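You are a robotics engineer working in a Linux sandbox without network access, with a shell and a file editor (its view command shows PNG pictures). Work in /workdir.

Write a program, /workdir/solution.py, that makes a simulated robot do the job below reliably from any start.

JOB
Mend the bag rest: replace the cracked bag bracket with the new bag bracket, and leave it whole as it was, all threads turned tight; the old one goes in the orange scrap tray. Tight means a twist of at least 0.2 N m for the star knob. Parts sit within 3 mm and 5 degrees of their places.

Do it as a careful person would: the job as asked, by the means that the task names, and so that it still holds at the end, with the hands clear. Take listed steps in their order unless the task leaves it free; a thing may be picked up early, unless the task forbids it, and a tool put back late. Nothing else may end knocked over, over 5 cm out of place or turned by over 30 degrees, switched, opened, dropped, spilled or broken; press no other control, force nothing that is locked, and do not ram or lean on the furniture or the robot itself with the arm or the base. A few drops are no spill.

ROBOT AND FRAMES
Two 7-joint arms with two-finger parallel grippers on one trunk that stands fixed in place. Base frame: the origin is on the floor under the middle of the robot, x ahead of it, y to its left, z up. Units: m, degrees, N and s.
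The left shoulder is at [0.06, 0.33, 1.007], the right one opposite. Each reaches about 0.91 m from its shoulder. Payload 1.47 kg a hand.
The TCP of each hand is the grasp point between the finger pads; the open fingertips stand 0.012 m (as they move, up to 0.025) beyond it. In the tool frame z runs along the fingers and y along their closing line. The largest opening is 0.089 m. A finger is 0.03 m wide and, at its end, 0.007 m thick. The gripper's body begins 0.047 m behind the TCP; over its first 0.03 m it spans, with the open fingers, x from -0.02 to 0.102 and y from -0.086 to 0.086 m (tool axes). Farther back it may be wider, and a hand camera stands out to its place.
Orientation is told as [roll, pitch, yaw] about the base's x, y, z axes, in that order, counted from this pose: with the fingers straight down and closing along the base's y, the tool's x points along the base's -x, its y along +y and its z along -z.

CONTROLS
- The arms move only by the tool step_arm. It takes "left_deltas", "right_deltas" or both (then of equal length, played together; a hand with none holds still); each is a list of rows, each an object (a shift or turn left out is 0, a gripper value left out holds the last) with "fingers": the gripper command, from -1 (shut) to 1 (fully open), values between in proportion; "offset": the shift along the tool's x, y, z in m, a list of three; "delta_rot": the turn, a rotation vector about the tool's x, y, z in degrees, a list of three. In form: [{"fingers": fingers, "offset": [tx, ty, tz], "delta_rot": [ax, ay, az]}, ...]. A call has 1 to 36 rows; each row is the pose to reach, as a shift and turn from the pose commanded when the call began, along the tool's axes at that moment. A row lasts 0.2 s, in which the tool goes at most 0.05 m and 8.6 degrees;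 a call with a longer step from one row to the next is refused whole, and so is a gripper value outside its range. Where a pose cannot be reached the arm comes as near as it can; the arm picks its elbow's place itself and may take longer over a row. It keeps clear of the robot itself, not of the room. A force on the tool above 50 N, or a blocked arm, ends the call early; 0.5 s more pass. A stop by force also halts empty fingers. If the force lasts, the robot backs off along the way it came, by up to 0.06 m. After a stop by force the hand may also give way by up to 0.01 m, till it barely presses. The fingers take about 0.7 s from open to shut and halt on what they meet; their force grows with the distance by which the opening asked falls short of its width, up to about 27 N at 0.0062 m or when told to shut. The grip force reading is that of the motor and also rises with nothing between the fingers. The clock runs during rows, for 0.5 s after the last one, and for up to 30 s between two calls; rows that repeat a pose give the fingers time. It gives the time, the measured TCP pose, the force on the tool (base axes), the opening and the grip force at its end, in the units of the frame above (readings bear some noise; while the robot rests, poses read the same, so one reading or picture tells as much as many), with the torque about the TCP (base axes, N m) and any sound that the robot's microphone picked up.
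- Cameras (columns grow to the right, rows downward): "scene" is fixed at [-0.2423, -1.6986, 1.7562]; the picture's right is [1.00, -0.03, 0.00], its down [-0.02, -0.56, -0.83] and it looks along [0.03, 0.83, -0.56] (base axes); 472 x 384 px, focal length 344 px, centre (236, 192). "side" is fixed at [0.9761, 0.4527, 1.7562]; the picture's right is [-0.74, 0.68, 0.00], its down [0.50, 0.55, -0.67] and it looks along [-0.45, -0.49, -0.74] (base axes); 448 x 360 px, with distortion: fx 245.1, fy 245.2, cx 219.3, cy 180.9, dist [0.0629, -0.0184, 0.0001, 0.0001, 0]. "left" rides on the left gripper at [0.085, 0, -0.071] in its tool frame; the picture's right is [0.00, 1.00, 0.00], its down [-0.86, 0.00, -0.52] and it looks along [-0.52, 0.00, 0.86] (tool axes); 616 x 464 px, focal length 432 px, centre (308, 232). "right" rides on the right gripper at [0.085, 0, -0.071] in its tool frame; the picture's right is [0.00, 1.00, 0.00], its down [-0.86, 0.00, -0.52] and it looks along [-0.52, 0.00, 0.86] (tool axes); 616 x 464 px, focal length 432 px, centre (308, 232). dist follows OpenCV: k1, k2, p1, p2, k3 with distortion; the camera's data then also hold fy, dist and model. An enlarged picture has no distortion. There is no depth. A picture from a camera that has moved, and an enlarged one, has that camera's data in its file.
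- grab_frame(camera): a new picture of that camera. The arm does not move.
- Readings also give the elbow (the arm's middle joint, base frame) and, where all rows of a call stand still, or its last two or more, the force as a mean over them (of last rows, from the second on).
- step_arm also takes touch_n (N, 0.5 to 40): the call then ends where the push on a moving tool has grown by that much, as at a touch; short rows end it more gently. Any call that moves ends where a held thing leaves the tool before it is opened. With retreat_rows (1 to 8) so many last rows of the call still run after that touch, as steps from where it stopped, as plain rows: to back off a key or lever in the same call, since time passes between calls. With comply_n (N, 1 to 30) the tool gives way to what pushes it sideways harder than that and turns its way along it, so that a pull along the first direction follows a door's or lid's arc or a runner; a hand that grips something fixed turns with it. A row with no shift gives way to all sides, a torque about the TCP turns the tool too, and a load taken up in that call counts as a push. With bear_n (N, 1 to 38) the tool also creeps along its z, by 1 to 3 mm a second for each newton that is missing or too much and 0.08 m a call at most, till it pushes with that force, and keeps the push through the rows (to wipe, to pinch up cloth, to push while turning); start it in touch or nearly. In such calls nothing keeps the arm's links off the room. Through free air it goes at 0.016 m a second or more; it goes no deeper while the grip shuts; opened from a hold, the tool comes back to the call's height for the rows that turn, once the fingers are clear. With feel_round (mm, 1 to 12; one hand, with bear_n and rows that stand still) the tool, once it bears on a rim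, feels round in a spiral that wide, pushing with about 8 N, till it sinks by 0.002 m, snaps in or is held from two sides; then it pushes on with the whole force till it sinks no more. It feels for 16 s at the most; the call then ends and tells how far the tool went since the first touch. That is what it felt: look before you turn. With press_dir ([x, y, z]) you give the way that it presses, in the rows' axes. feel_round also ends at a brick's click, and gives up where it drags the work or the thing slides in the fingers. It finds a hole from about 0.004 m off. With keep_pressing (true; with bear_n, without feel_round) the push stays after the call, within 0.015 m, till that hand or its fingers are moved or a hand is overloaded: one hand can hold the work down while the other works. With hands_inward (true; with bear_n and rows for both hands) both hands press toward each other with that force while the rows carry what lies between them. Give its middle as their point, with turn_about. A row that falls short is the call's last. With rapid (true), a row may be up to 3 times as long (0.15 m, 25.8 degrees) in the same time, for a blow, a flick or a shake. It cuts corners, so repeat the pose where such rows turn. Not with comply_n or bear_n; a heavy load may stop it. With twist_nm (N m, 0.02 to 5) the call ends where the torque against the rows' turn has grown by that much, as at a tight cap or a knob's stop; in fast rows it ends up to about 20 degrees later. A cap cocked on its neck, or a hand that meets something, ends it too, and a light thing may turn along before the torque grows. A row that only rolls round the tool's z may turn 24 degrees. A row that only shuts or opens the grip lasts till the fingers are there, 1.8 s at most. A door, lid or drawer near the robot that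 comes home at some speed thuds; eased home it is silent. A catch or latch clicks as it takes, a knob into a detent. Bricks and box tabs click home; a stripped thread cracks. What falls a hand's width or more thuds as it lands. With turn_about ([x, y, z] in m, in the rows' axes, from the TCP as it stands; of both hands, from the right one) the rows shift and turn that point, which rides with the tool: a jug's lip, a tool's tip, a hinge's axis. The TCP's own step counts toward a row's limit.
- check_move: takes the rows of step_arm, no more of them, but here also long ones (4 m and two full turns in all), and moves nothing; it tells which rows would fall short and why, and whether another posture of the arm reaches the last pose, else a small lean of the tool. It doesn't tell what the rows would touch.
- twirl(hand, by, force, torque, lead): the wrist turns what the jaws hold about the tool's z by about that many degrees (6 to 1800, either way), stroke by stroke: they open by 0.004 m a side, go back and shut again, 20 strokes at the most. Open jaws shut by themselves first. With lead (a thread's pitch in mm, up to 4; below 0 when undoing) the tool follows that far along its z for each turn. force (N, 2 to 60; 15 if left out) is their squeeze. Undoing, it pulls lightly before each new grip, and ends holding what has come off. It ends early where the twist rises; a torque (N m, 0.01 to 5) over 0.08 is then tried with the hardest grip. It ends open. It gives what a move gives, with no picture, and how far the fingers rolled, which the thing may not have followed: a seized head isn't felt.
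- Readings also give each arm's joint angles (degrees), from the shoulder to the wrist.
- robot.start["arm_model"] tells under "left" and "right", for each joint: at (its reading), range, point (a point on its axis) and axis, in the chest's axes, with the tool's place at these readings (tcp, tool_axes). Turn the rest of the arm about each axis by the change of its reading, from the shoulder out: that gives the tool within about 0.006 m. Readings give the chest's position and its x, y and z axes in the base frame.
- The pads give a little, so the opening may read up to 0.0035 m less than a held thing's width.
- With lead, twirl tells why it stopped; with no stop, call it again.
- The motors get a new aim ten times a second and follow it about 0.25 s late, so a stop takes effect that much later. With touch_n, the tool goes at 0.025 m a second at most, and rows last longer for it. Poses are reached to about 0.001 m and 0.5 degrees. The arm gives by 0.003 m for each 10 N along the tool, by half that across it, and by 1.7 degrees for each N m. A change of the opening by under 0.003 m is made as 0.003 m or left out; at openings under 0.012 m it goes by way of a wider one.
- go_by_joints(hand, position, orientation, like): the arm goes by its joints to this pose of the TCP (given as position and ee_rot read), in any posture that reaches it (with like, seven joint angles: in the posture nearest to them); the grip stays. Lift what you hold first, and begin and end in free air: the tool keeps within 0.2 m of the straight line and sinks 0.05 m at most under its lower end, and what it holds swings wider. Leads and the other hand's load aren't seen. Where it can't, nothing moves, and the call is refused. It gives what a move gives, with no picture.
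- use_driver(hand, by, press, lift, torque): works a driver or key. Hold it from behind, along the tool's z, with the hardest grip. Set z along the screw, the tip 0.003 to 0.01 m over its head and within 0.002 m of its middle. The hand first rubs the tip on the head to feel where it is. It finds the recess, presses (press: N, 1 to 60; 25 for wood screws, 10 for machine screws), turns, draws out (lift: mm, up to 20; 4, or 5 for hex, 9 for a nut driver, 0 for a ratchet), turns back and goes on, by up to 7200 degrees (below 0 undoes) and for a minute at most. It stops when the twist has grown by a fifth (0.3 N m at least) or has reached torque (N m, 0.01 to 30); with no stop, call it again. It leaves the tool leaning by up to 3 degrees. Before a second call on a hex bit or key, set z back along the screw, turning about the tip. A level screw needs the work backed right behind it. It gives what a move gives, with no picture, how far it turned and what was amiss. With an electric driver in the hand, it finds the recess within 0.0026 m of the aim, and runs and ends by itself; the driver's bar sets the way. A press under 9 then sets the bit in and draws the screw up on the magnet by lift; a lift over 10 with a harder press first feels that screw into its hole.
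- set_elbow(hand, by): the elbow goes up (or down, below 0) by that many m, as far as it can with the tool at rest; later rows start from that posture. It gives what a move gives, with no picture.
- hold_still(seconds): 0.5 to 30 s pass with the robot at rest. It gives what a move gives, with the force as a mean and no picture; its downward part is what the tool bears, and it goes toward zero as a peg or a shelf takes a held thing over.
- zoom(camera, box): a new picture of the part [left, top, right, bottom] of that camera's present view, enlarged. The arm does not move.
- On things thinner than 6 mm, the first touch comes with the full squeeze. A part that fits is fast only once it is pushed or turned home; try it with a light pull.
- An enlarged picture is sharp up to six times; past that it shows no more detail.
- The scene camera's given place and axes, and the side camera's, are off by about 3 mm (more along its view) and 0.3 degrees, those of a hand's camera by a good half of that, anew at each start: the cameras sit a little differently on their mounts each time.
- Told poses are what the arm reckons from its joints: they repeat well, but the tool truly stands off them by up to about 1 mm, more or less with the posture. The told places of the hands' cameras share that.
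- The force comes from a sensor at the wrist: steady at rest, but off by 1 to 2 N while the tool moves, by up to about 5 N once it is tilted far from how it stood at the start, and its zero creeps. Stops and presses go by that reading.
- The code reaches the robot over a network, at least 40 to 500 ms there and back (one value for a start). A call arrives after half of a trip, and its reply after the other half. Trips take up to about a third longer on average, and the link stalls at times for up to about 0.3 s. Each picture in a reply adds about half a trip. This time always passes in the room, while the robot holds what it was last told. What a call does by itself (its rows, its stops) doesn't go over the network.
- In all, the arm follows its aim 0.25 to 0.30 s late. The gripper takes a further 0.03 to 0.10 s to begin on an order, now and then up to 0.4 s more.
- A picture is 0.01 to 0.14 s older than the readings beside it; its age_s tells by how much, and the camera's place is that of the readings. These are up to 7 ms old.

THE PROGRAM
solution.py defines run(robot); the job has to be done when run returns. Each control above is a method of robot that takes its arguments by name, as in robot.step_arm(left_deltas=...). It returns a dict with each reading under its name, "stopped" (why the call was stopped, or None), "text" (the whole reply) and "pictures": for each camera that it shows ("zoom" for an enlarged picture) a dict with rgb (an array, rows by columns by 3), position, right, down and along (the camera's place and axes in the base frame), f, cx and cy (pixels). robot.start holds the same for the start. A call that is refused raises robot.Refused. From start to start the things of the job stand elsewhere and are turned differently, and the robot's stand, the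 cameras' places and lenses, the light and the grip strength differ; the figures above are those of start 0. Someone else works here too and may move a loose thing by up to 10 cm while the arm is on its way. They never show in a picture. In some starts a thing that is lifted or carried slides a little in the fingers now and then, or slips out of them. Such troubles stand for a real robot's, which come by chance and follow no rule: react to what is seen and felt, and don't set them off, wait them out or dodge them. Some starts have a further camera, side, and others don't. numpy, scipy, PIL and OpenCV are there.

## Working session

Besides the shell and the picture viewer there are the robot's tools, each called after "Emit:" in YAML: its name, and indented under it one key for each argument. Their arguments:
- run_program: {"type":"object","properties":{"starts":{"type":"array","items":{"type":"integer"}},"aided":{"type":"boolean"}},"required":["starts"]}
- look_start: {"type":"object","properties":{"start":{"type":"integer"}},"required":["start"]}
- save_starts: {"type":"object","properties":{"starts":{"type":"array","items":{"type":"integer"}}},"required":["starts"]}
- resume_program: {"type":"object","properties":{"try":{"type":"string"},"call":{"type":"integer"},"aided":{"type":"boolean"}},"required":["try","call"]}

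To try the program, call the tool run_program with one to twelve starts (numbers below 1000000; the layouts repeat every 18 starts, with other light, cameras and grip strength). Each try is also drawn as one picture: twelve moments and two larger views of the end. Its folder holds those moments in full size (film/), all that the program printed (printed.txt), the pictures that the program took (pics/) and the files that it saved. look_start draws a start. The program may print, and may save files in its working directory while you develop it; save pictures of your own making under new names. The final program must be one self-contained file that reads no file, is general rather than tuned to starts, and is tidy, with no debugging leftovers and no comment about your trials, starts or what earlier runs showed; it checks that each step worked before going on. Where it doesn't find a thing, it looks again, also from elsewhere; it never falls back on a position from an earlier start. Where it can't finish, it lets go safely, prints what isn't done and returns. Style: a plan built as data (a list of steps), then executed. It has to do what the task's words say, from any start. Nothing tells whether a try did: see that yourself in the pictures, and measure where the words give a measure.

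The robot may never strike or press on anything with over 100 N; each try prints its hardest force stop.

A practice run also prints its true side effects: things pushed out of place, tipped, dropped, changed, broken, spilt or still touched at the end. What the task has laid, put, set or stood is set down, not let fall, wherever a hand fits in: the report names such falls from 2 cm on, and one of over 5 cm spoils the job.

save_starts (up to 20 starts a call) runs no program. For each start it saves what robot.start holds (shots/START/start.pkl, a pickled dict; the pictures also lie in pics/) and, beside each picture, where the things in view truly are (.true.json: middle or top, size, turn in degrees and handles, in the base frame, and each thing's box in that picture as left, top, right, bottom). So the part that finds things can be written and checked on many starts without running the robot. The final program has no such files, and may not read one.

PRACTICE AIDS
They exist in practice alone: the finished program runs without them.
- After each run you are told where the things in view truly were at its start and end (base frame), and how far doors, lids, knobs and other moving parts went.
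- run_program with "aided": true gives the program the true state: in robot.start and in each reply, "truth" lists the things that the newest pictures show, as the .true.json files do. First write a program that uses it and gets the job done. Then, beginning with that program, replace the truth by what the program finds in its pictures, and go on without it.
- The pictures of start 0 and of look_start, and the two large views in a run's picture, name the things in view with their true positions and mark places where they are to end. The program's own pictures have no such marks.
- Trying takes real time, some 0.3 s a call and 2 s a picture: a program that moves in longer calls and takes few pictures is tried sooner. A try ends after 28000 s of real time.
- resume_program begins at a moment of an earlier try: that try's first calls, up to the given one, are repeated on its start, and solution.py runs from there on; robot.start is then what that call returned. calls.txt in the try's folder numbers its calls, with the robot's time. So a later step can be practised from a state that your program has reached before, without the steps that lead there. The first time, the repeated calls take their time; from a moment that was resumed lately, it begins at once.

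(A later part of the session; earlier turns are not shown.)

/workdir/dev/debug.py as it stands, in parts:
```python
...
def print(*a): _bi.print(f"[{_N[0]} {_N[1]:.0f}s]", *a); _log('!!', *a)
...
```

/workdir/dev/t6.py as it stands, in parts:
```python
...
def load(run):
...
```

Emit:
run_program:
  starts: [35,33,20,21,22,26,27,32]
  aided: true

```text
start 35: the program ran to its end; ended at 187 s after 86 calls; force stops 0; side effects: none; picture: runs/017_start35/film.png
truly, at the start (base frame, m): new bag bracket middle [0.795, -0.087, 0.765], turned 92.0 degrees; clamp plate middle [0.68, -0.025, 0.802], turned -90.0 degrees; star knob middle [0.68, 0.009, 0.815], turned -90.0 degrees; star knob middle [0.68, -0.059, 0.815], turned -90.0 degrees; cracked bag bracket middle [0.68, -0.025, 0.807], turned -90.0 degrees; scrap top [0.684, 0.187, 0.744], turned 4.0 degrees; green plug middle [0.547, -0.404, 0.746], turned 0.0 degrees; yellow plug middle [0.597, -0.41, 0.746], turned 180.0 degrees; red plug middle [0.635, -0.389, 0.746], turned 0.0 degrees; blue plug middle [0.679, -0.384, 0.746], turned 0.0 degrees
truly, at the end (base frame, m): new bag bracket middle [0.795, -0.087, 0.765], turned 92.0 degrees; clamp plate middle [0.68, -0.025, 0.802], turned -90.0 degrees; star knob middle [0.68, 0.009, 0.815], turned -90.0 degrees; star knob middle [0.581, -0.021, 0.749], turned -78.0 degrees; cracked bag bracket middle [0.68, -0.025, 0.807], turned -90.0 degrees; scrap top [0.684, 0.187, 0.744], turned 4.0 degrees; green plug middle [0.547, -0.404, 0.746], turned 0.0 degrees; reducing bush middle [0.57, 0.425, 0.749], turned -90.0 degrees; green grinding wheel middle [0.65, 0.335, 0.78], turned -90.0 degrees; yellow plug middle [0.597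, -0.41, 0.746], turned 180.0 degrees; paper blotter middle [0.585, 0.51, 0.758], turned -90.0 degrees; red plug middle [0.635, -0.389, 0.746], turned 0.0 degrees; brass hand nut middle [0.645, 0.438, 0.748], turned -90.0 degrees; blotter rest middle [0.585, 0.555, 0.751], turned -90.0 degrees; paper blotter middle [0.585, 0.6, 0.758], turned -90.0 degrees; orange scrap tray middle [0.684, 0.187, 0.755], turned 4.0 degrees
[65 159s] Trouble (unscrew the second knob): the right hand did not arrive (out of reach)
[69 163s] Trouble (let go safely): the right hand did not arrive (out of reach)
[73 168s] Trouble (unscrew the second knob): the right hand did not arrive (out of reach)
[77 172s] Trouble (unscrew the second knob): the right hand did not arrive (out of reach)
[81 177s] Trouble (unscrew the second knob): the right hand did not arrive (out of reach)
[83 179s] Not done: unscrew the second knob; lift off the clamp plate; lay the cracked bracket in the scrap tray; fit the new bracket; put the clamp plate back; screw the first knob tight; screw the second knob tight
[86 187s] cpu 9

start 33: the program ran to its end; ended at 751 s after 307 calls; force stops 0; side effects: none; picture: runs/017_start33/film.png
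truly, at the start (base frame, m): new bag bracket middle [0.794, -0.039, 0.765], turned -101.0 degrees; clamp plate middle [0.68, 0.025, 0.802], turned -90.0 degrees; star knob middle [0.68, 0.059, 0.815], turned -90.0 degrees; star knob middle [0.68, -0.009, 0.815], turned -90.0 degrees; cracked bag bracket middle [0.68, 0.025, 0.807], turned -90.0 degrees; scrap top [0.68, 0.228, 0.744], turned -6.0 degrees; green plug middle [0.547, -0.354, 0.746], turned 0.0 degrees; yellow plug middle [0.597, -0.36, 0.746], turned 180.0 degrees; red plug middle [0.635, -0.339, 0.746], turned 0.0 degrees; blue plug middle [0.679, -0.334, 0.746], turned 0.0 degrees
truly, at the end (base frame, m): new bag bracket middle [0.681, 0.024, 0.807], turned -90.0 degrees; clamp plate middle [0.68, 0.025, 0.802], turned -90.0 degrees; star knob middle [0.68, 0.059, 0.815], turned -167.0 degrees; star knob middle [0.68, -0.009, 0.815], turned -110.0 degrees; cracked bag bracket middle [0.681, 0.229, 0.769], turned -5.0 degrees; scrap top [0.68, 0.228, 0.744], turned -6.0 degrees; green plug middle [0.547, -0.354, 0.746], turned 0.0 degrees; yellow plug middle [0.597, -0.36, 0.746], turned 180.0 degrees; green grinding wheel middle [0.65, 0.385, 0.78], turned -90.0 degrees; reducing bush middle [0.57, 0.475, 0.749], turned -90.0 degrees; red plug middle [0.635, -0.339, 0.746], turned 0.0 degrees; paper blotter middle [0.585, 0.56, 0.758], turned -90.0 degrees; blue plug middle [0.679, -0.334, 0.746], turned 0.0 degrees; orange scrap tray middle [0.68, 0.228, 0.755], turned -6.0 degrees; blotter rest middle [0.585, 0.605, 0.751], turned -90.0 degrees
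[176 433s] Trouble (screw the first knob tight): the first knob has not taken the thread
[189 456s] Trouble (screw the first knob tight): the fingers shut to 0.000 m, not on the first knob
[305 740s] Done: the new bracket is fitted, both knobs are tight and the cracked bracket is in the tray.
[307 750s] cpu 16

start 20: the program ran to its end; ended at 569 s after 270 calls; force stops 0; side effects: none; picture: runs/017_start20/film.png
truly, at the start (base frame, m): new bag bracket middle [0.692, -0.284, 0.765], turned -178.0 degrees; clamp plate middle [0.68, -0.075, 0.802], turned -90.0 degrees; star knob middle [0.68, -0.041, 0.815], turned -90.0 degrees; star knob middle [0.68, -0.109, 0.815], turned -90.0 degrees; cracked bag bracket middle [0.68, -0.075, 0.807], turned -90.0 degrees; scrap top [0.689, 0.139, 0.744], turned 9.0 degrees; green grinding wheel middle [0.65, 0.285, 0.78], turned -90.0 degrees; orange scrap tray middle [0.689, 0.139, 0.755], turned 9.0 degrees; round wooden prop middle [0.65, 0.285, 0.755], turned -90.0 degrees; reducing bush middle [0.57, 0.375, 0.749], turned -90.0 degrees; green plug middle [0.547, -0.454, 0.746], turned 0.0 degrees; brass hand nut middle [0.645, 0.388, 0.748], turned -90.0 degrees; yellow plug middle [0.596, -0.46, 0.746], turned 180.0 degrees; red plug middle [0.635, -0.439, 0.746], turned 0.0 degrees
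truly, at the end (base frame, m): new bag bracket middle [0.68, -0.076, 0.807], turned -90.0 degrees; clamp plate middle [0.68, -0.076, 0.802], turned -90.0 degrees; star knob middle [0.68, -0.041, 0.815], turned -152.0 degrees; star knob middle [0.68, -0.109, 0.815], turned -106.0 degrees; cracked bag bracket middle [0.686, 0.139, 0.769], turned 9.0 degrees; scrap top [0.689, 0.139, 0.744], turned 9.0 degrees; reducing bush middle [0.57, 0.375, 0.749], turned -90.0 degrees; green plug middle [0.547, -0.454, 0.746], turned 0.0 degrees; paper blotter middle [0.585, 0.46, 0.758], turned -90.0 degrees; green grinding wheel middle [0.65, 0.285, 0.78], turned -90.0 degrees; yellow plug middle [0.596, -0.46, 0.746], turned 180.0 degrees; blotter rest middle [0.585, 0.505, 0.751], turned -90.0 degrees; red plug middle [0.635, -0.439, 0.746], turned 0.0 degrees; paper blotter middle [0.585, 0.55, 0.758], turned -90.0 degrees; blue plug middle [0.679, -0.434, 0.746], turned 0.0 degrees
[269 564s] Done: the new bracket is fitted, both knobs are tight and the cracked bracket is in the tray.
[270 569s] cpu 17

start 21: the program ran to its end; ended at 595 s after 273 calls; force stops 0; side effects: none; picture: runs/017_start21/film.png
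truly, at the start (base frame, m): new bag bracket middle [0.579, -0.096, 0.765], turned 103.0 degrees; clamp plate middle [0.68, -0.025, 0.802], turned -90.0 degrees; star knob middle [0.68, 0.009, 0.815], turned -90.0 degrees; star knob middle [0.68, -0.059, 0.815], turned -90.0 degrees; cracked bag bracket middle [0.68, -0.025, 0.807], turned -90.0 degrees; scrap top [0.657, 0.181, 0.744], turned 17.0 degrees
truly, at the end (base frame, m): new bag bracket middle [0.681, -0.024, 0.807], turned 90.0 degrees; clamp plate middle [0.68, -0.024, 0.802], turned -90.0 degrees; cracked bag bracket middle [0.658, 0.181, 0.769], turned -163.0 degrees; scrap top [0.657, 0.181, 0.744], turned 17.0 degrees; green plug middle [0.547, -0.404, 0.746], turned 0.0 degrees; reducing bush middle [0.57, 0.425, 0.749], turned -90.0 degrees; yellow plug middle [0.597, -0.41, 0.746], turned 180.0 degrees; green grinding wheel middle [0.65, 0.335, 0.78], turned -90.0 degrees; paper blotter middle [0.585, 0.51, 0.758], turned -90.0 degrees; red plug middle [0.635, -0.389, 0.746], turned 0.0 degrees; round wooden prop middle [0.65, 0.335, 0.755], turned -90.0 degrees; brass hand nut middle [0.645, 0.438, 0.748], turned -90.0 degrees; blue plug middle [0.679, -0.384, 0.746], turned 0.0 degrees; blotter rest middle [0.585, 0.555, 0.751], turned -90.0 degrees; orange scrap tray middle [0.657, 0.181, 0.755], turned 17.0 degrees
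[272 589s] Done: the new bracket is fitted, both knobs are tight and the cracked bracket is in the tray.
[273 595s] cpu 14

start 22: the program ran to its end; ended at 600 s after 231 calls; force stops 0; side effects: none; picture: runs/017_start22/film.png
truly, at the start (base frame, m): new bag bracket middle [0.577, -0.07, 0.765], turned 100.0 degrees; clamp plate middle [0.68, -0.075, 0.802], turned -90.0 degrees; star knob middle [0.68, -0.041, 0.815], turned -90.0 degrees; star knob middle [0.68, -0.109, 0.815], turned -90.0 degrees; cracked bag bracket middle [0.68, -0.075, 0.807], turned -90.0 degrees; scrap top [0.662, 0.114, 0.744], turned 5.0 degrees; green plug middle [0.547, -0.454, 0.746], turned 0.0 degrees; yellow plug middle [0.596, -0.46, 0.746], turned 180.0 degrees; red plug middle [0.635, -0.439, 0.746], turned 0.0 degrees; blue plug middle [0.679, -0.434, 0.746], turned 0.0 degrees; green grinding wheel middle [0.65, 0.285, 0.78], turned -90.0 degrees; orange scrap tray middle [0.662, 0.114, 0.755], turned 5.0 degrees; round wooden prop middle [0.65, 0.285, 0.755], turned -90.0 degrees; reducing bush middle [0.57, 0.375, 0.749], turned -90.0 degrees; brass hand nut middle [0.645, 0.388, 0.748], turned -90.0 degrees
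truly, at the end (base frame, m): new bag bracket middle [0.577, -0.07, 0.765], turned 100.0 degrees; clamp plate middle [0.68, -0.076, 0.802], turned -90.0 degrees; star knob middle [0.734, -0.252, 0.749], turned -109.0 degrees; star knob middle [0.624, -0.221, 0.749], turned -163.0 degrees; cracked bag bracket middle [0.681, -0.075, 0.807], turned -90.0 degrees; scrap top [0.662, 0.114, 0.744], turned 5.0 degrees; reducing bush middle [0.57, 0.375, 0.749], turned -90.0 degrees; green plug middle [0.547, -0.454, 0.746], turned 0.0 degrees; paper blotter middle [0.585, 0.46, 0.758], turned -90.0 degrees; green grinding wheel middle [0.65, 0.285, 0.78], turned -90.0 degrees; yellow plug middle [0.596, -0.46, 0.746], turned 180.0 degrees; brass hand nut middle [0.645, 0.388, 0.748], turned -90.0 degrees; blotter rest middle [0.585, 0.505, 0.751], turned -90.0 degrees; round wooden prop middle [0.65, 0.285, 0.755], turned -90.0 degrees; red plug middle [0.635, -0.439, 0.746], turned 0.0 degrees; paper blotter middle [0.585, 0.55, 0.758], turned -90.0 degrees
[99 272s] Trouble (lift off the clamp plate): the clamp plate left the fingers
[141 377s] Trouble (lift off the clamp plate): the clamp plate is not to be seen standing on the bench
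[184 485s] Trouble (lift off the clamp plate): the clamp plate is not to be seen standing on the bench
[227 591s] Trouble (lift off the clamp plate): the clamp plate is not to be seen standing on the bench
[229 596s] Not done: lift off the clamp plate; lay the cracked bracket in the scrap tray; fit the new bracket; put the clamp plate back; screw the first knob tight; screw the second knob tight
[231 600s] cpu 47

start 26: the program ran to its end; ended at 587 s after 254 calls; force stops 0; side effects: none; picture: runs/017_start26/film.png
truly, at the start (base frame, m): new bag bracket middle [0.654, -0.329, 0.765], turned -17.0 degrees; clamp plate middle [0.68, -0.125, 0.802], turned -90.0 degrees; star knob middle [0.68, -0.091, 0.815], turned -90.0 degrees; star knob middle [0.68, -0.159, 0.815], turned -90.0 degrees; cracked bag bracket middle [0.68, -0.125, 0.807], turned -90.0 degrees; scrap top [0.708, 0.092, 0.744], turned -8.0 degrees; green grinding wheel middle [0.65, 0.235, 0.78], turned -90.0 degrees
truly, at the end (base frame, m): new bag bracket middle [0.68, -0.124, 0.807], turned 90.0 degrees; clamp plate middle [0.68, -0.125, 0.802], turned -90.0 degrees; star knob middle [0.68, -0.091, 0.815], turned -145.0 degrees; star knob middle [0.68, -0.159, 0.815], turned 171.0 degrees; cracked bag bracket middle [0.712, 0.092, 0.769], turned 172.0 degrees; scrap top [0.708, 0.092, 0.744], turned -8.0 degrees; reducing bush middle [0.57, 0.325, 0.749], turned -90.0 degrees; paper blotter middle [0.585, 0.41, 0.758], turned -90.0 degrees; blotter rest middle [0.585, 0.455, 0.751], turned -90.0 degrees; green plug middle [0.547, -0.504, 0.746], turned 0.0 degrees; green grinding wheel middle [0.65, 0.235, 0.78], turned -90.0 degrees; brass hand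 nut middle [0.645, 0.338, 0.748], turned -90.0 degrees; yellow plug middle [0.596, -0.51, 0.746], turned 180.0 degrees; round wooden prop middle [0.65, 0.235, 0.755], turned -90.0 degrees
[253 582s] Done: the new bracket is fitted, both knobs are tight and the cracked bracket is in the tray.
[254 587s] cpu 16

start 27: the program ran to its end; ended at 508 s after 241 calls; force stops 0; side effects: none; picture: runs/017_start27/film.png
truly, at the start (base frame, m): new bag bracket middle [0.624, -0.158, 0.765], turned -99.0 degrees; clamp plate middle [0.73, -0.125, 0.802], turned -90.0 degrees; star knob middle [0.73, -0.091, 0.815], turned -90.0 degrees; star knob middle [0.73, -0.159, 0.815], turned -90.0 degrees; cracked bag bracket middle [0.73, -0.125, 0.807], turned -90.0 degrees; scrap top [0.704, 0.092, 0.744], turned -6.0 degrees; green plug middle [0.597, -0.504, 0.746], turned 0.0 degrees; yellow plug middle [0.646, -0.511, 0.746], turned 180.0 degrees
truly, at the end (base frame, m): new bag bracket middle [0.73, -0.125, 0.807], turned -90.0 degrees; clamp plate middle [0.73, -0.124, 0.802], turned -90.0 degrees; star knob middle [0.73, -0.091, 0.815], turned -154.0 degrees; star knob middle [0.73, -0.159, 0.815], turned -142.0 degrees; cracked bag bracket middle [0.696, 0.093, 0.769], turned 175.0 degrees; scrap top [0.704, 0.092, 0.744], turned -6.0 degrees; reducing bush middle [0.62, 0.325, 0.749], turned -90.0 degrees; paper blotter middle [0.635, 0.41, 0.758], turned -90.0 degrees; green plug middle [0.597, -0.504, 0.746], turned 0.0 degrees; blotter rest middle [0.635, 0.455, 0.751], turned -90.0 degrees; green grinding wheel middle [0.7, 0.235, 0.78], turned -90.0 degrees; brass hand nut middle [0.695, 0.338, 0.748], turned -90.0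 degrees; round wooden prop middle [0.7, 0.235, 0.755], turned -90.0 degrees
[240 502s] Done: the new bracket is fitted, both knobs are tight and the cracked bracket is in the tray.
[241 508s] cpu 15

start 32: the program ran to its end; ended at 592 s after 274 calls; force stops 0; side effects: none; picture: runs/017_start32/film.png
truly, at the start (base frame, m): new bag bracket middle [0.602, -0.263, 0.765], turned -82.0 degrees; clamp plate middle [0.68, -0.125, 0.802], turned -90.0 degrees; star knob middle [0.68, -0.091, 0.815], turned -90.0 degrees; star knob middle [0.68, -0.159, 0.815], turned -90.0 degrees; cracked bag bracket middle [0.68, -0.125, 0.807], turned -90.0 degrees; scrap top [0.742, 0.063, 0.744], turned -7.0 degrees; green plug middle [0.547, -0.504, 0.746], turned 0.0 degrees
truly, at the end (base frame, m): new bag bracket middle [0.681, -0.126, 0.807], turned -90.0 degrees; clamp plate middle [0.681, -0.124, 0.802], turned -90.0 degrees; star knob middle [0.68, -0.091, 0.815], turned -141.0 degrees; star knob middle [0.68, -0.159, 0.815], turned -167.0 degrees; cracked bag bracket middle [0.743, 0.063, 0.769], turned 173.0 degrees; scrap top [0.742, 0.063, 0.744], turned -7.0 degrees; reducing bush middle [0.57, 0.325, 0.749], turned -90.0 degrees; paper blotter middle [0.585, 0.41, 0.758], turned -90.0 degrees; blotter rest middle [0.585, 0.455, 0.751], turned -90.0 degrees; green plug middle [0.547, -0.504, 0.746], turned 0.0 degrees; green grinding wheel middle [0.65, 0.235, 0.78], turned -90.0 degrees; brass hand nut middle [0.645, 0.338, 0.748], turned -90.0 degrees; yellow plug middle [0.596, -0.51, 0.746], turned 180.0 degrees; round wooden prop middle [0.65, 0.235, 0.755], turned -90.0 degrees
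[150 343s] Trouble (screw the first knob tight): the first knob has not taken the thread
[273 587s] Done: the new bracket is fitted, both knobs are tight and the cracked bracket is in the tray.
[274 592s] cpu 17
```

```bash
cd /workdir && show(){ awk -v a=$2 -v b=$3 '{n=substr($1,2)+0} n>=a&&n<=b' runs/$1/debug.txt | grep -v "${5:-truth}" | cut -c1-${4:-330}; }; show 017_start35 58 73 420; echo; show 017_start22 94 101 400 xx
```

```text
[58 146s]      . r step 14 {'touch_n': 3} [0.5813, -0.0215, 0.7672] [-0.1, 0.2, 0.3] F [0.5, 0.1, 0.5] Tz 0.0 w 0.0252 g 28 j 169,-58,-124,90,-53,62,-120 STOP stopped in row 13 (right hand): the force on the tool changed by as much as was asked; the commanded pose now  
[59 147s]      . r hold 0 {'seconds': 0.5} [0.5813, -0.0215, 0.7672] [-0.1, 0.2, 0.3] F [0.1, -0.4, 0.5] Tz 0.0 w 0.0252 g 28 j 169,-58,-124,90,-53,62,-120  
[59 147s]  < lower right (0.5817,-0.0218,0.7375 y0.0 t0.0) -> -0.0007
[60 148s]      . r step 1  [0.5813, -0.0215, 0.7672] [-0.1, 0.2, 0.3] F [0.2, -0.1, 0.2] Tz 0.0 w 0.036 g 0 j 169,-58,-124,90,-53,62,-120  
[61 150s]      . r step 4  [0.5815, -0.0221, 0.832] [-0.1, 0.1, 0.2] F [-0.1, -0.9, 0.0] Tz 0.0 w 0.036 g 0 j 167,-54,-118,89,-50,68,-122  
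[62 150s]    fit KNOB (0.5833,-0.0209,0.7375 y0.0 t0.0) m0.79 s1.00 d [ 0.1 -0.   0. ] [0. 0. 0.]
[62 150s]  < sight first knob _ -> (0.5833,-0.0209,0.7375 y0.0 t0.0)
[62 150s]  < set_down right -> None
[62 150s] == unscrew the second knob
[63 151s]      . r set_ 0 {'hand': 'right', 'by': 0.3} [0.582, -0.0216, 0.832] [-0.1, 0.2, 0.3] F [0.2, 0.1, 0.3] Tz 0.0 w 0.036 g 0 j 175,-45,-132,90,-36,62,-128  right hand out of reach, approached as far as the arm can: row 1
[64 157s]      . r step 25  [0.6331, -0.0054, 0.8454] [-0.2, 0.1, -165.2] F [0.4, 0.1, -0.2] Tz 0.0 w 0.0459 g 0 j 175,-61,-119,70,-52,76,38  
[65 159s]      . r step 22  [0.65, -0.0009, 0.862] [-0.4, 0.1, 143.5] F [0.6, -1.1, -0.1] Tz 0.0 w 0.0459 g 0 j 175,-78,-92,60,-78,94,92  right hand out of reach, approached as far as the arm can: row 8 (row 8: joint 1 at its end (1 is at the shoulder); short by 0.002 m and 6.0 degrees)
[65 159s] !! Trouble (unscrew the second knob): the right hand did not arrive (out of reach)
[65 159s] == let go safely
[66 160s]      . r hold 0 {'seconds': 0.5} [0.6497, -0.0007, 0.862] [-0.2, 0.2, 143.4] F [-0.1, -0.5, -0.2] Tz -0.01 w 0.0459 g 0 j 175,-78,-92,60,-78,94,92  
[67 161s]      . r hold 0 {'seconds': 0.5} [0.6497, -0.0007, 0.8619] [-0.2, 0.2, 143.4] F [-0.1, -0.1, 0.0] Tz -0.01 w 0.0459 g 0 j 175,-78,-92,60,-78,94,92  
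[68 162s]      . r step 1  [0.6497, -0.0007, 0.8619] [-0.2, 0.2, 143.4] F [0.1, -0.5, -0.3] Tz -0.01 w 0.0561 g 0 j 175,-78,-92,60,-78,94,92  
[69 163s]      . r step 8 {'touch_n': 10} [0.65, -0.0029, 0.8731] [-0.2, 0.2, 143.4] F [0.3, -0.3, -0.2] Tz 0.0 w 0.0561 g 0 j 175,-77,-92,59,-78,95,92  right hand out of reach, approached as far as the arm can: row 3 (row 3: joint 1 at its end (1 is at the shoulder); short by 0.004 m and 0.0 degrees)
[69 163s] !! Trouble (let go safely): the right hand did not arrive (out of reach)
[69 163s] == let go safely
[70 164s]      . r hold 0 {'seconds': 0.5} [0.6498, -0.0027, 0.8732] [-0.2, 0.2, 143.4] F [0.0, -0.1, -0.1] Tz -0.01 w 0.0561 g 0 j 175,-77,-92,59,-78,95,92  
[71 166s]      . r hold 0 {'seconds': 0.5} [0.6498, -0.0027, 0.8732] [-0.2, 0.2, 143.4] F [0.2, 0.1, -0.1] Tz 0.0 w 0.0561 g 0 j 175,-77,-92,59,-78,95,92  
[71 166s]  < recover -> None
[71 166s] == unscrew the second knob
[72 166s]      . r set_ 0 {'hand': 'right', 'by': 0.3} [0.6498, -0.0027, 0.8732] [-0.2, 0.2, 143.4] F [0.3, -0.1, -0.1] Tz 0.0 w 0.0561 g 0 j 175,-77,-92,59,-78,95,92  right hand out of reach, approached as far as the arm can: row 1
[73 168s]      . r step 17  [0.651, -0.0032, 0.8723] [-0.3, 0.1, 139.7] F [-0.2, -0.1, -0.2] Tz 0.0 w 0.0459 g 0 j 175,-77,-92,59,-78,95,95  right hand out of reach, approached as far as the arm can: row 3 (row 3: joint 1 at its end (1 is at the shoulder); short by 0.002 m and 3.0 degrees)
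[73 168s] !! Trouble (unscrew the second knob): the right hand did not arrive (out of reach)
[73 168s] == let go safely

[94 264s]      . r step 1  [0.6811, -0.0752, 0.8243] [0.0, -0.1, -90.0] F [0.1, -0.1, 0.2] Tz 0.0 w 0.0445 g 0 j 6,52,26,68,-23,65,-57  
[95 265s]      . r step 1  [0.6812, -0.075, 0.8253] [0.0, -0.1, -90.0] F [-0.1, -0.4, 0.1] Tz 0.0 w 0.0445 g 0 j 6,52,26,68,-23,65,-57  
[96 266s]      . r step 1  [0.6811, -0.0751, 0.825] [0.0, -0.1, -90.0] F [-0.2, -0.6, 0.1] Tz 0.0 w 0.024 g 28 j 6,52,26,68,-22,65,-57  
[97 269s]      . r step 6 {'touch_n': 12} [0.681, -0.0755, 0.853] [0.0, -0.1, -90.0] F [0.0, -0.5, -0.8] Tz 0.0 w 0.024 g 28 j 7,50,26,66,-22,68,-57  
[97 269s]  < pick_up clamp plate bench -> right
[98 270s]      . r step 18  [0.6746, -0.1036, 0.8788] [0.1, 0.2, -102.4] F [0.2, -0.3, -0.3] Tz -0.01 w 0.0 g 21 j 4,44,25,72,-18,68,-48 STOP stopped in row 4 (right hand): the held thing left the tool; the commanded pose is now the measured one 
[99 272s]      . r hold 0 {'seconds': 0.5} [0.6744, -0.1036, 0.879] [0.0, 0.1, -102.3] F [0.1, -0.6, -0.2] Tz -0.01 w 0.0 g 21 j 4,44,25,72,-18,68,-48  
[99 272s] !! Trouble (lift off the clamp plate): the clamp plate left the fingers
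[99 272s] == let go safely
[100 273s]      . r hold 0 {'seconds': 0.5} [0.6744, -0.1036, 0.8789] [0.0, 0.1, -102.3] F [-0.1, -0.3, -0.4] Tz 0.0 w 0.0 g 20 j 4,44,25,72,-18,68,-48  
[101 275s]      . r hold 0 {'seconds': 0.5} [0.6744, -0.1036, 0.8789] [0.0, 0.1, -102.3] F [-0.1, -0.3, -0.2] Tz 0.0 w 0.0 g 21 j 4,44,25,72,-18,68,-48  
[101 275s]  < recover -> None
[101 275s] == lift off the clamp plate
```

```bash
cd /workdir && cat > dev/show.sh <<'E'
#!/bin/bash
awk -v a=$2 -v b=$3 '{n=substr($1,2)+0} n>=a&&n<=b' /workdir/runs/$1/debug.txt | grep -v "${5:-truth}" | sed 's/     \. /. /; s/stopped in row/row/; s/the force on the tool changed by as much as was asked.*/touch/' | cut -c1-${4:-200}
E
chmod +x dev/show.sh; dev/show.sh 017_start33 168 192 230 xx; echo;  dev/show.sh 017_start32 142 152 230 xx
```

```text
[168 422s] . l step 11  [0.6794, -0.0091, 0.8607] [-0.1, 10.2, 150.0] F [-0.3, 0.4, 0.7] Tz 0.01 w 0.0256 g 22 j 24,46,8,71,-7,54,2  
[168 422s]  < carry left studs -> (0.6795,-0.0087,0.8046 y149.9 t0.0)
[169 422s]    truth new(0.681,0.024,0.782 y-90 t0) plate(0.680,0.025,0.798 y-90 t0) knob(0.582,-0.043,0.740 y-149 t0) knob(0.680,-0.009,0.828 y-90 t0) old(0.681,0.229,0.744 y-5 t0) tray(0.680,0.228,0.740 y-6 t0)
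[169 422s]    fit KNOB (0.6811,-0.0094,0.8285 y150.0 t0.2) m0.76 s1.00 d [-1.3 -0.5  0. ] [-0.  0. -0.]
[169 422s]  < check_grip left -> True
[170 424s] . l step 1  [0.6774, -0.0083, 0.8528] [0.0, 10.0, 150.0] F [0.1, 0.1, 0.4] Tz 0.01 w 0.0256 g 22 j 24,46,8,72,-7,53,2  
[171 425s] . l step 1  [0.6774, -0.0084, 0.853] [0.0, 10.0, 150.0] F [0.0, -0.1, 0.4] Tz 0.02 w 0.0256 g 21 j 24,46,8,72,-7,53,2  
[172 426s] . l step 1  [0.6778, -0.0085, 0.8542] [0.0, 10.0, 150.0] F [-0.2, -0.3, 0.4] Tz 0.02 w 0.0256 g 21 j 24,46,8,72,-7,53,2  
[173 428s] . l step 10 {'touch_n': 3} [0.6789, -0.0088, 0.8432] [0.0, 10.1, 150.0] F [2.9, -1.3, -1.4] Tz 0.01 w 0.0256 g 22 j 24,47,8,72,-7,52,2 STOP row 7 (left hand): touch
[174 430s] . r hold 0 {'seconds': 0.5} [0.419, -0.3493, 1.0506] [0.0, 0.4, -33.7] F [0.0, 0.5, 0.3] Tz -0.01 w 0.0457 g 0 j 24,-25,-22,126,-9,78,-140  
[174 430s]  < lower left (0.6795,-0.0087,0.8106 y149.9 t0.0) -> 0.0004
[174 430s]  < slip_on left -> None
[175 432s] . l step 4 {'touch_n': 5} [0.6784, -0.0083, 0.8489] [0.0, 10.0, 150.0] F [0.7, -0.5, -0.3] Tz 0.02 w 0.0256 g 22 j 24,47,8,72,-7,52,2  
[175 432s]  < comes_free left -> True
[176 433s] . l step 2 {'touch_n': 12} [0.678, -0.0077, 0.8586] [0.0, 10.0, 150.0] F [0.1, -0.1, -0.1] Tz 0.01 w 0.0256 g 22 j 24,46,8,71,-6,53,2  
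[176 433s] !! Trouble (screw the first knob tight): the first knob has not taken the thread
[176 433s] == let go safely
[177 434s] . r hold 0 {'seconds': 0.5} [0.4189, -0.3492, 1.0507] [0.0, 0.4, -33.7] F [0.0, 0.5, 0.3] Tz -0.01 w 0.0457 g 0 j 24,-25,-22,126,-9,78,-140  
[178 437s] . l step 10  [0.5798, 0.0284, 0.7923] [0.0, 10.0, 150.0] F [0.0, 0.4, 0.2] Tz 0.0 w 0.0256 g 22 j 23,32,8,107,-8,32,5  
[178 437s]  < carry left bench -> (0.5820,0.0278,0.7386 y150.0 t0.0)
[179 441s] . l step 14 {'touch_n': 3} [0.5803, 0.0285, 0.7712] [0.0, 10.0, 150.0] F [-0.3, 0.3, 1.0] Tz 0.02 w 0.0256 g 21 j 23,35,7,107,-8,29,6 STOP row 13 (left hand): touch
[180 442s] . r hold 0 {'seconds': 0.5} [0.4189, -0.3492, 1.0507] [0.0, 0.4, -33.7] F [-0.2, 0.4, 0.4] Tz -0.01 w 0.0457 g 0 j 24,-25,-22,126,-9,78,-140  
[180 442s]  < lower left (0.5820,0.0278,0.7386 y150.0 t0.0) -> 0.0004
[181 444s] . l step 1  [0.5797, 0.0292, 0.771] [0.0, 10.0, 150.0] F [-0.1, 0.0, 0.1] Tz 0.02 w 0.036 g 0 j 23,34,7,107,-8,29,6  
[182 445s] . l step 4  [0.5727, 0.0324, 0.8352] [0.0, 10.0, 150.0] F [0.0, 0.3, 0.5] Tz 0.01 w 0.036 g 0 j 22,26,9,108,-6,36,4  
[183 445s]    truth new(0.681,0.024,0.782 y-90 t0) plate(0.680,0.025,0.798 y-90 t0) knob(0.582,-0.043,0.740 y-149 t0) knob(0.581,0.028,0.740 y-90 t0) old(0.681,0.229,0.744 y-5 t0) tray(0.680,0.228,0.740 y-6 t0)
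[183 445s]    fit KNOB (0.5809,0.0282,0.7386 y0.0 t0.0) m0.80 s1.00 d [ 0.3 -0.1  0. ] [0. 0. 0.]
[183 445s]    fit KNOB (0.5814,-0.0426,0.7386 y0.0 t0.0) m0.81 s1.00 d [0.3 0.2 0. ] [0. 0. 0.]
[183 445s]  < sight first knob _ -> (0.5809,0.0282,0.7386 y0.0 t0.0)
[183 445s]  < set_down left -> None
[184 448s] . r hold 0 {'seconds': 0.5} [0.4189, -0.3492, 1.0507] [0.0, 0.4, -33.7] F [-0.2, 0.4, 0.4] Tz -0.01 w 0.0457 g 0 j 24,-25,-22,126,-9,78,-140  
[184 448s]  < recover -> None
[184 448s] == screw the first knob tight
[184 448s]  < choose_grip first knob studs -> (left (0.5809,0.0282,0.7386 y150.0 t0.0) (0.0000,0.0000,0.0326 y180.0 t170.0))
[185 450s] . l step 5  [0.573, 0.0328, 0.8244] [0.0, 10.0, 149.5] F [-0.3, 0.2, 0.6] Tz 0.02 w 0.0461 g 0 j 22,27,9,108,-7,35,4  
[186 450s]    truth new(0.681,0.024,0.782 y-90 t0) plate(0.680,0.025,0.798 y-90 t0) knob(0.582,-0.043,0.740 y-149 t0) knob(0.581,0.028,0.740 y-90 t0) old(0.681,0.229,0.744 y-5 t0) tray(0.680,0.228,0.740 y-6 t0)
[186 450s]    fit KNOB (0.5807,0.0283,0.7386 y0.0 t0.0) m0.80 s1.00 d [0.1 0.1 0. ] [0. 0. 0.]
[186 450s]    fit KNOB (0.5813,-0.0426,0.7386 y0.0 t0.0) m0.81 s1.00 d [0.3 0.3 0. ] [0. 0. 0.]
[186 450s]  < sight first knob _ -> (0.5807,0.0283,0.7386 y0.0 t0.0)
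[187 452s] . l step 2  [0.5807, 0.0286, 0.7916] [0.0, 9.9, 150.0] F [0.0, 0.1, 0.0] Tz 0.02 w 0.0461 g 0 j 23,32,8,107,-8,32,5  
[188 454s] . l step 6 {'touch_n': 4} [0.5808, 0.0285, 0.7714] [0.0, 9.9, 150.0] F [-0.3, 0.3, 0.4] Tz 0.02 w 0.0461 g 0 j 23,35,7,106,-8,29,5  
[189 456s] . l step 1  [0.5808, 0.0285, 0.7713] [0.0, 9.9, 150.0] F [-0.1, -0.1, 0.4] Tz 0.02 w 0.0 g 18 j 23,35,7,106,-8,29,5  
[189 456s] !! Trouble (screw the first knob tight): the fingers shut to 0.000 m, not on the first knob
[189 456s] == let go safely
[190 457s] . r hold 0 {'seconds': 0.5} [0.4189, -0.3492, 1.0507] [0.0, 0.4, -33.7] F [0.1, 0.4, 0.4] Tz -0.01 w 0.0457 g 0 j 24,-25,-22,126,-9,78,-140  
[191 458s] . l step 1  [0.5808, 0.0285, 0.7713] [0.0, 9.9, 150.0] F [-0.1, 0.2, 0.3] Tz 0.02 w 0.036 g 0 j 23,35,7,106,-8,29,5  
[192 461s] . l step 9 {'touch_n': 10} [0.5809, 0.0282, 0.8112] [0.0, 9.9, 150.0] F [0.1, -0.1, 0.4] Tz 0.02 w 0.036 g 0 j 23,30,8,106,-7,34,5  

[142 318s] . r step 10  [0.6799, -0.1584, 0.8566] [0.1, -0.2, 179.9] F [0.8, -0.7, 0.4] Tz 0.0 w 0.0248 g 28 j 37,45,-32,77,24,65,3  
[142 318s]  < carry right studs -> (0.6800,-0.1582,0.8042 y-179.9 t0.0)
[143 318s]    truth new(0.681,-0.126,0.782 y-90 t0) plate(0.681,-0.124,0.798 y-90 t0) knob(0.582,-0.032,0.740 y-74 t0) knob(0.680,-0.159,0.828 y-135 t1) old(0.743,0.063,0.744 y173 t0) tray(0.742,0.063,0.740 y-7 t0)
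[143 318s]    fit KNOB (0.6804,-0.1575,0.8266 y180.0 t0.1) m0.75 s1.00 d [-0.2 -1.   0. ] [ 0.  0. -0.]
[143 318s]  < check_grip right -> True
[144 319s] . r step 1  [0.6798, -0.1592, 0.8518] [0.1, -0.2, 179.9] F [0.7, -0.6, 0.4] Tz 0.0 w 0.0248 g 28 j 37,45,-32,77,24,65,3  
[145 320s] . r step 1  [0.6794, -0.1592, 0.8515] [0.2, -0.3, 179.9] F [0.6, -0.7, 0.1] Tz -0.01 w 0.0248 g 28 j 37,45,-32,77,24,65,3  
[146 322s] . r step 10 {'touch_n': 3} [0.6795, -0.1598, 0.8469] [0.2, -0.3, 179.9] F [0.5, -0.7, -0.2] Tz -0.02 w 0.0248 g 28 j 38,46,-33,78,26,64,2 STOP row 5 (right hand): touch
[147 323s] . r hold 0 {'seconds': 0.5} [0.6795, -0.1598, 0.8469] [0.2, -0.3, 179.9] F [0.4, -0.6, -0.1] Tz -0.01 w 0.0248 g 28 j 38,46,-33,78,26,64,2  
[147 323s]  < lower right (0.6800,-0.1582,0.8102 y-179.9 t0.0) -> 0.0067
[148 340s] . r step 2 {'bear_n': 6, 'feel_round': 3} [0.6789, -0.1591, 0.8399] [0.1, -0.1, 179.2] F [5.4, 0.7, -1.3] Tz -0.02 w 0.0248 g 28 j 37,45,-32,79,25,63,3  the right tool went since the first touch: [0.0, 0.0, -0.0002]
[148 340s]  < slip_on right -> None
[149 342s] . r step 4 {'touch_n': 5} [0.6784, -0.1594, 0.8443] [-0.1, 0.2, 179.2] F [4.9, 0.4, -1.8] Tz 0.0 w 0.0248 g 28 j 37,45,-32,79,24,63,3  
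[149 342s]  < comes_free right -> True
[150 343s] . r step 2 {'touch_n': 12} [0.6764, -0.1602, 0.8548] [-0.1, 0.1, 179.2] F [0.6, -0.5, -0.2] Tz -0.01 w 0.0248 g 28 j 38,44,-32,79,24,64,3  
[150 343s] !! Trouble (screw the first knob tight): the first knob has not taken the thread
[150 343s] == let go safely
[151 344s] . r hold 0 {'seconds': 0.5} [0.6766, -0.1602, 0.855] [-0.1, 0.2, 179.2] F [0.6, -0.6, -0.2] Tz -0.02 w 0.0248 g 28 j 38,44,-32,79,24,64,3  
[152 345s] . r hold 0 {'seconds': 0.5} [0.6766, -0.1602, 0.855] [-0.1, 0.2, 179.2] F [0.6, -0.6, -0.1] Tz -0.01 w 0.0248 g 28 j 38,44,-32,79,24,64,3  
```

```bash
cd /workdir && grep "\. r " runs/017_start35/debug.txt | head -8 | sed 's/F \[[^]]*\] Tz [^ ]* //' | cut -c1-170; for s in 33 20 21 22 26 27 32; do echo == $s; grep "\. [lr] " runs/017_start$s/debug.txt | head -4 | sed 's/F \[[^]]*\] Tz [^ ]* //; s/{.*}//' | cut -c1-120; done; python - <<'E'
import pickle
for n in range(18):
    s=pickle.load(open(f'/workdir/shots/{n}/start.pkl','rb')); print(n,[round(x) for x in s['left_joint angles']],[round(x) for x in s['right_joint angles']])
E
```

```text
[4 10s]      . r set_ 0 {'hand': 'right', 'by': 0.3} [0.4391, -0.1459, 1.0112] [-0.2, 0.1, 0.0] w 0.0888 g 0 j 69,-14,-39,121,-10,71,-146  right hand out of reach, approa
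[5 13s]      . r step 10  [0.5447, -0.154, 1.1106] [-0.1, 0.1, 0.0] w 0.0888 g 0 j 61,12,-47,83,9,89,-166  
[9 22s]      . r step 16  [0.679, -0.0245, 0.8875] [-0.1, 0.1, -18.7] w 0.0888 g 0 j 43,58,-38,51,32,80,-147  
[11 24s]      . r step 4  [0.6793, -0.0241, 0.8878] [0.0, 0.1, -108.8] w 0.0888 g 0 j 47,60,-48,50,41,82,-60  
[13 26s]      . r step 4  [0.6794, -0.0251, 0.8872] [0.0, 0.1, 161.1] w 0.0888 g 0 j 50,64,-59,50,50,86,28  
[15 27s]      . r step 4  [0.6793, -0.0242, 0.8875] [-0.3, 0.1, 71.0] w 0.0888 g 0 j 52,67,-66,50,57,88,116  
[17 30s]      . r step 6  [0.6792, -0.0584, 0.8645] [0.0, -0.1, 68.5] w 0.0 g 22 j 55,67,-68,60,59,84,112  
[18 34s]      . r step 17 {'touch_n': 3} [0.6794, -0.0582, 0.8473] [0.0, -0.2, 68.5] w 0.0 g 22 j 55,68,-67,61,60,82,112 STOP stopped in row 15 (right hand): the force on
== 33
[1 1s]      . l set_ 0  [0.3472, 0.1812, 1.1094] [0.0, -0.1, -0.1] w 0.0889 g 0 j 53,-31,-18,121,-9,89,-143  left hand o
[2 5s]      . l step 12  [0.5455, 0.1967, 1.11] [0.0, -0.1, -0.1] w 0.0889 g 0 j 47,7,-34,87,4,88,-168  
[4 11s]      . r set_ 0  [0.4445, -0.1281, 1.0487] [0.0, 0.0, 0.0] w 0.0889 g 0 j 49,-9,-20,113,-3,76,-150  right hand o
[5 14s]      . r step 9  [0.5449, -0.1432, 1.1099] [0.0, 0.0, 0.0] w 0.0889 g 0 j 43,10,-25,82,4,89,-162  
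== 20
[1 1s]      . l set_ 0  [0.4486, 0.1138, 1.0189] [0.0, 0.0, 0.0] w 0.0889 g 0 j 27,-6,2,115,0,71,-151  left hand out of 
[2 4s]      . l step 10  [0.5447, 0.1251, 1.1092] [0.0, 0.0, -0.1] w 0.0889 g 0 j 24,11,-1,80,0,89,-157  
[4 9s]      . r set_ 0  [0.4157, -0.2028, 1.048] [-0.1, 0.0, -0.1] w 0.0889 g 0 j 40,-21,-17,123,-6,77,-154  right hand 
[5 12s]      . r step 10  [0.5452, -0.2147, 1.1103] [-0.1, 0.0, -0.1] w 0.0889 g 0 j 36,5,-25,88,2,88,-168  
== 21
[1 1s]      . l set_ 0  [0.3581, 0.1583, 1.1072] [0.0, 0.0, -0.1] w 0.0888 g 0 j 43,-26,-10,118,-4,87,-146  left hand ou
[2 4s]      . l step 12  [0.545, 0.1567, 1.1103] [0.0, 0.0, -0.1] w 0.0888 g 0 j 37,9,-20,83,3,88,-162  
[4 10s]      . r set_ 0  [0.3446, -0.1858, 1.12] [0.0, 0.0, -0.1] w 0.0888 g 0 j 61,-33,-23,119,-12,92,-139  right hand 
[5 13s]      . r step 13  [0.5452, -0.1835, 1.1101] [0.0, 0.0, -0.1] w 0.0888 g 0 j 55,9,-43,86,6,88,-167  
== 22
[1 1s]      . l set_ 0  [0.4421, 0.1368, 1.0542] [0.0, 0.0, 0.0] w 0.0888 g 0 j 72,-14,-40,113,-9,77,-146  left hand out
[2 4s]      . l step 9  [0.545, 0.1066, 1.1099] [0.0, 0.0, -0.1] w 0.0888 g 0 j 62,17,-46,78,12,91,-163  
[4 11s]      . r set_ 0  [0.4886, -0.2624, 1.0114] [0.0, 0.0, -0.1] w 0.0888 g 0 j 61,-13,-48,118,-10,70,-163  right han
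[5 14s]      . r step 9  [0.545, -0.2333, 1.1108] [0.0, -0.1, -0.1] w 0.0888 g 0 j 59,6,-51,89,5,88,-172  
== 26
[1 1s]      . l set_ 0  [0.386, 0.0641, 1.0828] [0.0, 0.0, -0.1] w 0.0887 g 0 j 37,-11,2,110,0,81,-141  left hand out of
[2 4s]      . l step 11  [0.5445, 0.0842, 1.1096] [0.0, 0.0, -0.1] w 0.0887 g 0 j 30,15,-3,75,1,90,-154  
[4 11s]      . r set_ 0  [0.4403, -0.2361, 1.1117] [0.0, 0.0, 0.0] w 0.0887 g 0 j 35,-17,-18,110,-5,87,-161  right hand 
[5 13s]      . r step 9  [0.5456, -0.2564, 1.1104] [0.0, 0.0, 0.0] w 0.0887 g 0 j 32,4,-24,90,1,87,-172  
== 27
[1 1s]      . l set_ 0  [0.3828, 0.0829, 1.1012] [0.0, 0.0, 0.0] w 0.0888 g 0 j 44,-14,-6,109,-1,84,-141  left hand out 
[2 4s]      . l step 11  [0.5445, 0.0717, 1.1099] [0.0, 0.0, -0.1] w 0.0888 g 0 j 36,16,-11,73,3,91,-154  
[4 10s]      . r set_ 0  [0.4217, -0.2785, 1.0133] [0.0, 0.0, 0.0] w 0.0888 g 0 j 38,-24,-26,130,-11,72,-162  right hand
[5 13s]      . r step 11  [0.5451, -0.2681, 1.1105] [0.0, 0.0, -0.1] w 0.0888 g 0 j 38,3,-32,90,2,87,-174  
== 32
[1 1s]      . l set_ 0  [0.3792, 0.0997, 1.1154] [0.0, 0.0, 0.0] w 0.0888 g 0 j 51,-16,-12,109,-3,87,-141  left hand out
[2 4s]      . l step 11  [0.5448, 0.0914, 1.1099] [0.1, 0.0, 0.0] w 0.0888 g 0 j 42,15,-19,76,5,90,-157  
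[4 10s]      . r set_ 0  [0.3847, -0.2566, 1.0595] [0.0, 0.1, 0.0] w 0.0888 g 0 j 20,-29,-6,128,-3,80,-164  right hand o
[5 13s]      . r step 11  [0.5443, -0.2489, 1.1104] [0.0, 0.1, 0.0] w 0.0888 g 0 j 19,3,-10,89,1,87,-171  
0 [77, -24, -52, 123, -19, 73, -147] [83, -28, -48, 116, -20, 84, -139]
1 [37, -12, 1, 105, 0, 87, -142] [92, -36, -64, 119, -33, 80, -141]
2 [68, -20, -38, 118, -12, 78, -146] [79, -34, -46, 122, -24, 83, -138]
3 [40, -14, -14, 116, -4, 78, -153] [58, -24, -20, 116, -8, 87, -140]
4 [27, -6, 2, 116, 0, 71, -151] [92, -52, -58, 125, -42, 90, -132]
5 [27, -4, 3, 113, 0, 72, -150] [90, -44, -49, 110, -32, 100, -136]
6 [39, -19, -15, 121, -5, 77, -154] [58, -20, -19, 112, -7, 87, -140]
7 [61, -21, -22, 118, -8, 82, -139] [73, -43, -41, 125, -27, 90, -140]
8 [30, -6, 0, 110, 0, 76, -150] [82, -42, -63, 117, -37, 86, -151]
9 [25, -2, 7, 106, 0, 77, -148] [108, -48, -78, 101, -47, 91, -146]
10 [39, -15, -14, 122, -4, 72, -153] [81, -30, -47, 119, -22, 83, -139]
11 [40, -13, -2, 106, 0, 86, -142] [76, -39, -44, 124, -26, 86, -139]
12 [52, -19, -14, 116, -5, 83, -141] [83, -20, -50, 118, -16, 75, -141]
13 [51, -17, -13, 114, -4, 84, -141] [73, -44, -42, 128, -28, 88, -139]
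14 [37, -10, 2, 111, 0, 79, -140] [88, -40, -62, 122, -35, 82, -141]
15 [83, -35, -51, 127, -27, 78, -136] [48, -17, -10, 116, -3, 81, -142]
16 [52, -8, -22, 112, -3, 75, -149] [77, -37, -42, 118, -24, 92, -139]
17 [63, -22, -23, 113, -8, 87, -138] [85, -23, -52, 121, -19, 75, -140]
```

```bash
cd /workdir && grep "\. r " runs/017_start35/debug.txt | sed -n 8,22p | sed 's/F \[[^]]*\] Tz [^ ]* //' | cut -c1-170; for d in runs/015_* runs/017_*; do python - $d <<'E'
import re,sys,numpy as np
J={'l':[],'r':[]}
for l in open(sys.argv[1]+'/debug.txt'):
    m=re.search(r'\. ([lr]) step.* j (\S+)',l)
    if m: J[m.group(1)].append([int(x) for x in m.group(2).split(',')])
print(sys.argv[1][5:],*[f"{k}: j1 {np.min(v,0)[0]}..{np.max(v,0)[0]} j3 {np.min(v,0)[2]}..{np.max(v,0)[2]} j7 {np.min(v,0)[6]}..{np.max(v,0)[6]} |" for k,v in J.items()])
E
done
```

```text
[18 34s]      . r step 17 {'touch_n': 3} [0.6794, -0.0582, 0.8473] [0.0, -0.2, 68.5] w 0.0 g 22 j 55,68,-67,61,60,82,112 STOP stopped in row 15 (right hand): the force on
[19 35s]      . r step 1  [0.6788, -0.0589, 0.8637] [0.0, -0.2, 68.5] w 0.0 g 23 j 55,66,-68,60,59,84,112  
[20 40s]      . r step 25  [0.5139, -0.2437, 0.9838] [0.0, -0.3, -126.3] w 0.0 g 23 j 110,10,-102,116,10,67,-51  
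[21 44s]      . r step 15  [0.4202, -0.3491, 1.051] [0.0, 0.0, -33.3] w 0.0 g 23 j 137,28,-149,125,14,79,-164  
[33 67s]      . r set_ 0 {'hand': 'right', 'by': 0.3} [0.4202, -0.3491, 1.0511] [0.0, 0.0, -33.4] w 0.0 g 23 j 149,26,-157,126,10,78,-159  right hand out of reach, approa
[34 73s]      . r step 25  [0.5721, -0.1777, 0.9366] [0.3, 0.0, 161.6] w 0.0456 g 0 j 150,-21,-127,104,-19,64,48  
[35 78s]      . r step 18  [0.6773, -0.0607, 0.8605] [0.1, -0.1, 47.7] w 0.0456 g 0 j 175,-60,-126,63,-46,78,175  right hand out of reach, approached as far as the arm ca
[36 79s]      . r step 1  [0.6775, -0.0605, 0.8527] [0.4, -0.4, 47.7] w 0.0456 g 0 j 175,-60,-126,64,-46,76,176  
[37 82s]      . r step 5 {'touch_n': 4} [0.6779, -0.0613, 0.8386] [0.4, -0.4, 47.7] w 0.0456 g 0 j 175,-61,-126,64,-47,75,176  right hand out of reach, approached as far 
[38 82s]      . r step 1  [0.6781, -0.0614, 0.8373] [0.4, -0.4, 47.7] w 0.0456 g 0 j 175,-60,-128,64,-45,74,175  right hand out of reach, approached as far as the arm can
[39 83s]      . r step 1  [0.6783, -0.0626, 0.836] [0.4, -0.4, 47.7] w 0.0456 g 0 j 175,-60,-128,65,-45,74,175  right hand out of reach, approached as far as the arm can:
[40 84s]      . r step 1  [0.6783, -0.0625, 0.8356] [0.4, -0.4, 47.2] w 0.0456 g 0 j 175,-60,-128,65,-45,74,176  right hand out of reach, approached as far as the arm can
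[41 88s]      . r step 14  [0.6775, -0.0599, 0.8361] [0.6, 0.3, -2.1] w 0.0252 g 28 j 169,-76,-100,62,-72,88,-128  
[42 92s]      . r step 16  [0.679, -0.0586, 0.8357] [0.6, -0.7, 47.5] w 0.036 g 0 j 175,-62,-126,64,-46,74,176  
[43 96s]      . r step 14  [0.6802, -0.0601, 0.8355] [0.8, 0.2, -2.7] w 0.0255 g 28 j 169,-76,-100,61,-73,88,-128  
015_start0 l: j1 6..66 j3 -49..31 j7 -165..150 | r: j1 5..53 j3 -38..12 j7 -164..127 |
015_start1 l: j1 16..30 j3 -16..-4 j7 -154..-144 | r: j1 24..67 j3 -62..-19 j7 -173..144 |
015_start17 l: j1 26..52 j3 -37..5 j7 -164..125 | r: j1 -22..57 j3 -47..32 j7 -165..152 |
015_start6 l: j1 5..61 j3 -48..-3 j7 -167..122 | r: j1 -17..76 j3 -64..32 j7 -162..152 |
017_start20 l: j1 11..64 j3 -50..5 j7 -157..125 | r: j1 -19..74 j3 -63..42 j7 -168..151 |
017_start21 l: j1 8..40 j3 -30..15 j7 -162..128 | r: j1 -18..89 j3 -75..35 j7 -167..152 |
017_start22 l: j1 -22..62 j3 -46..32 j7 -176..125 | r: j1 -17..59 j3 -71..44 j7 -175..154 |
017_start26 l: j1 15..30 j3 -15..-3 j7 -154..-144 | r: j1 17..70 j3 -64..-6 j7 -172..136 |
017_start27 l: j1 24..36 j3 -22..-11 j7 -154..-141 | r: j1 19..66 j3 -60..-9 j7 -174..145 |
017_start32 l: j1 31..42 j3 -28..-19 j7 -157..-138 | r: j1 1..60 j3 -58..9 j7 -171..139 |
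017_start33 l: j1 -1..75 j3 -60..40 j7 -168..152 | r: j1 16..56 j3 -44..-2 j7 -162..123 |
017_start35 l: j1 30..54 j3 -44..-1 j7 -166..123 | r: j1 43..176 j3 -149..-38 j7 -166..176 |
```

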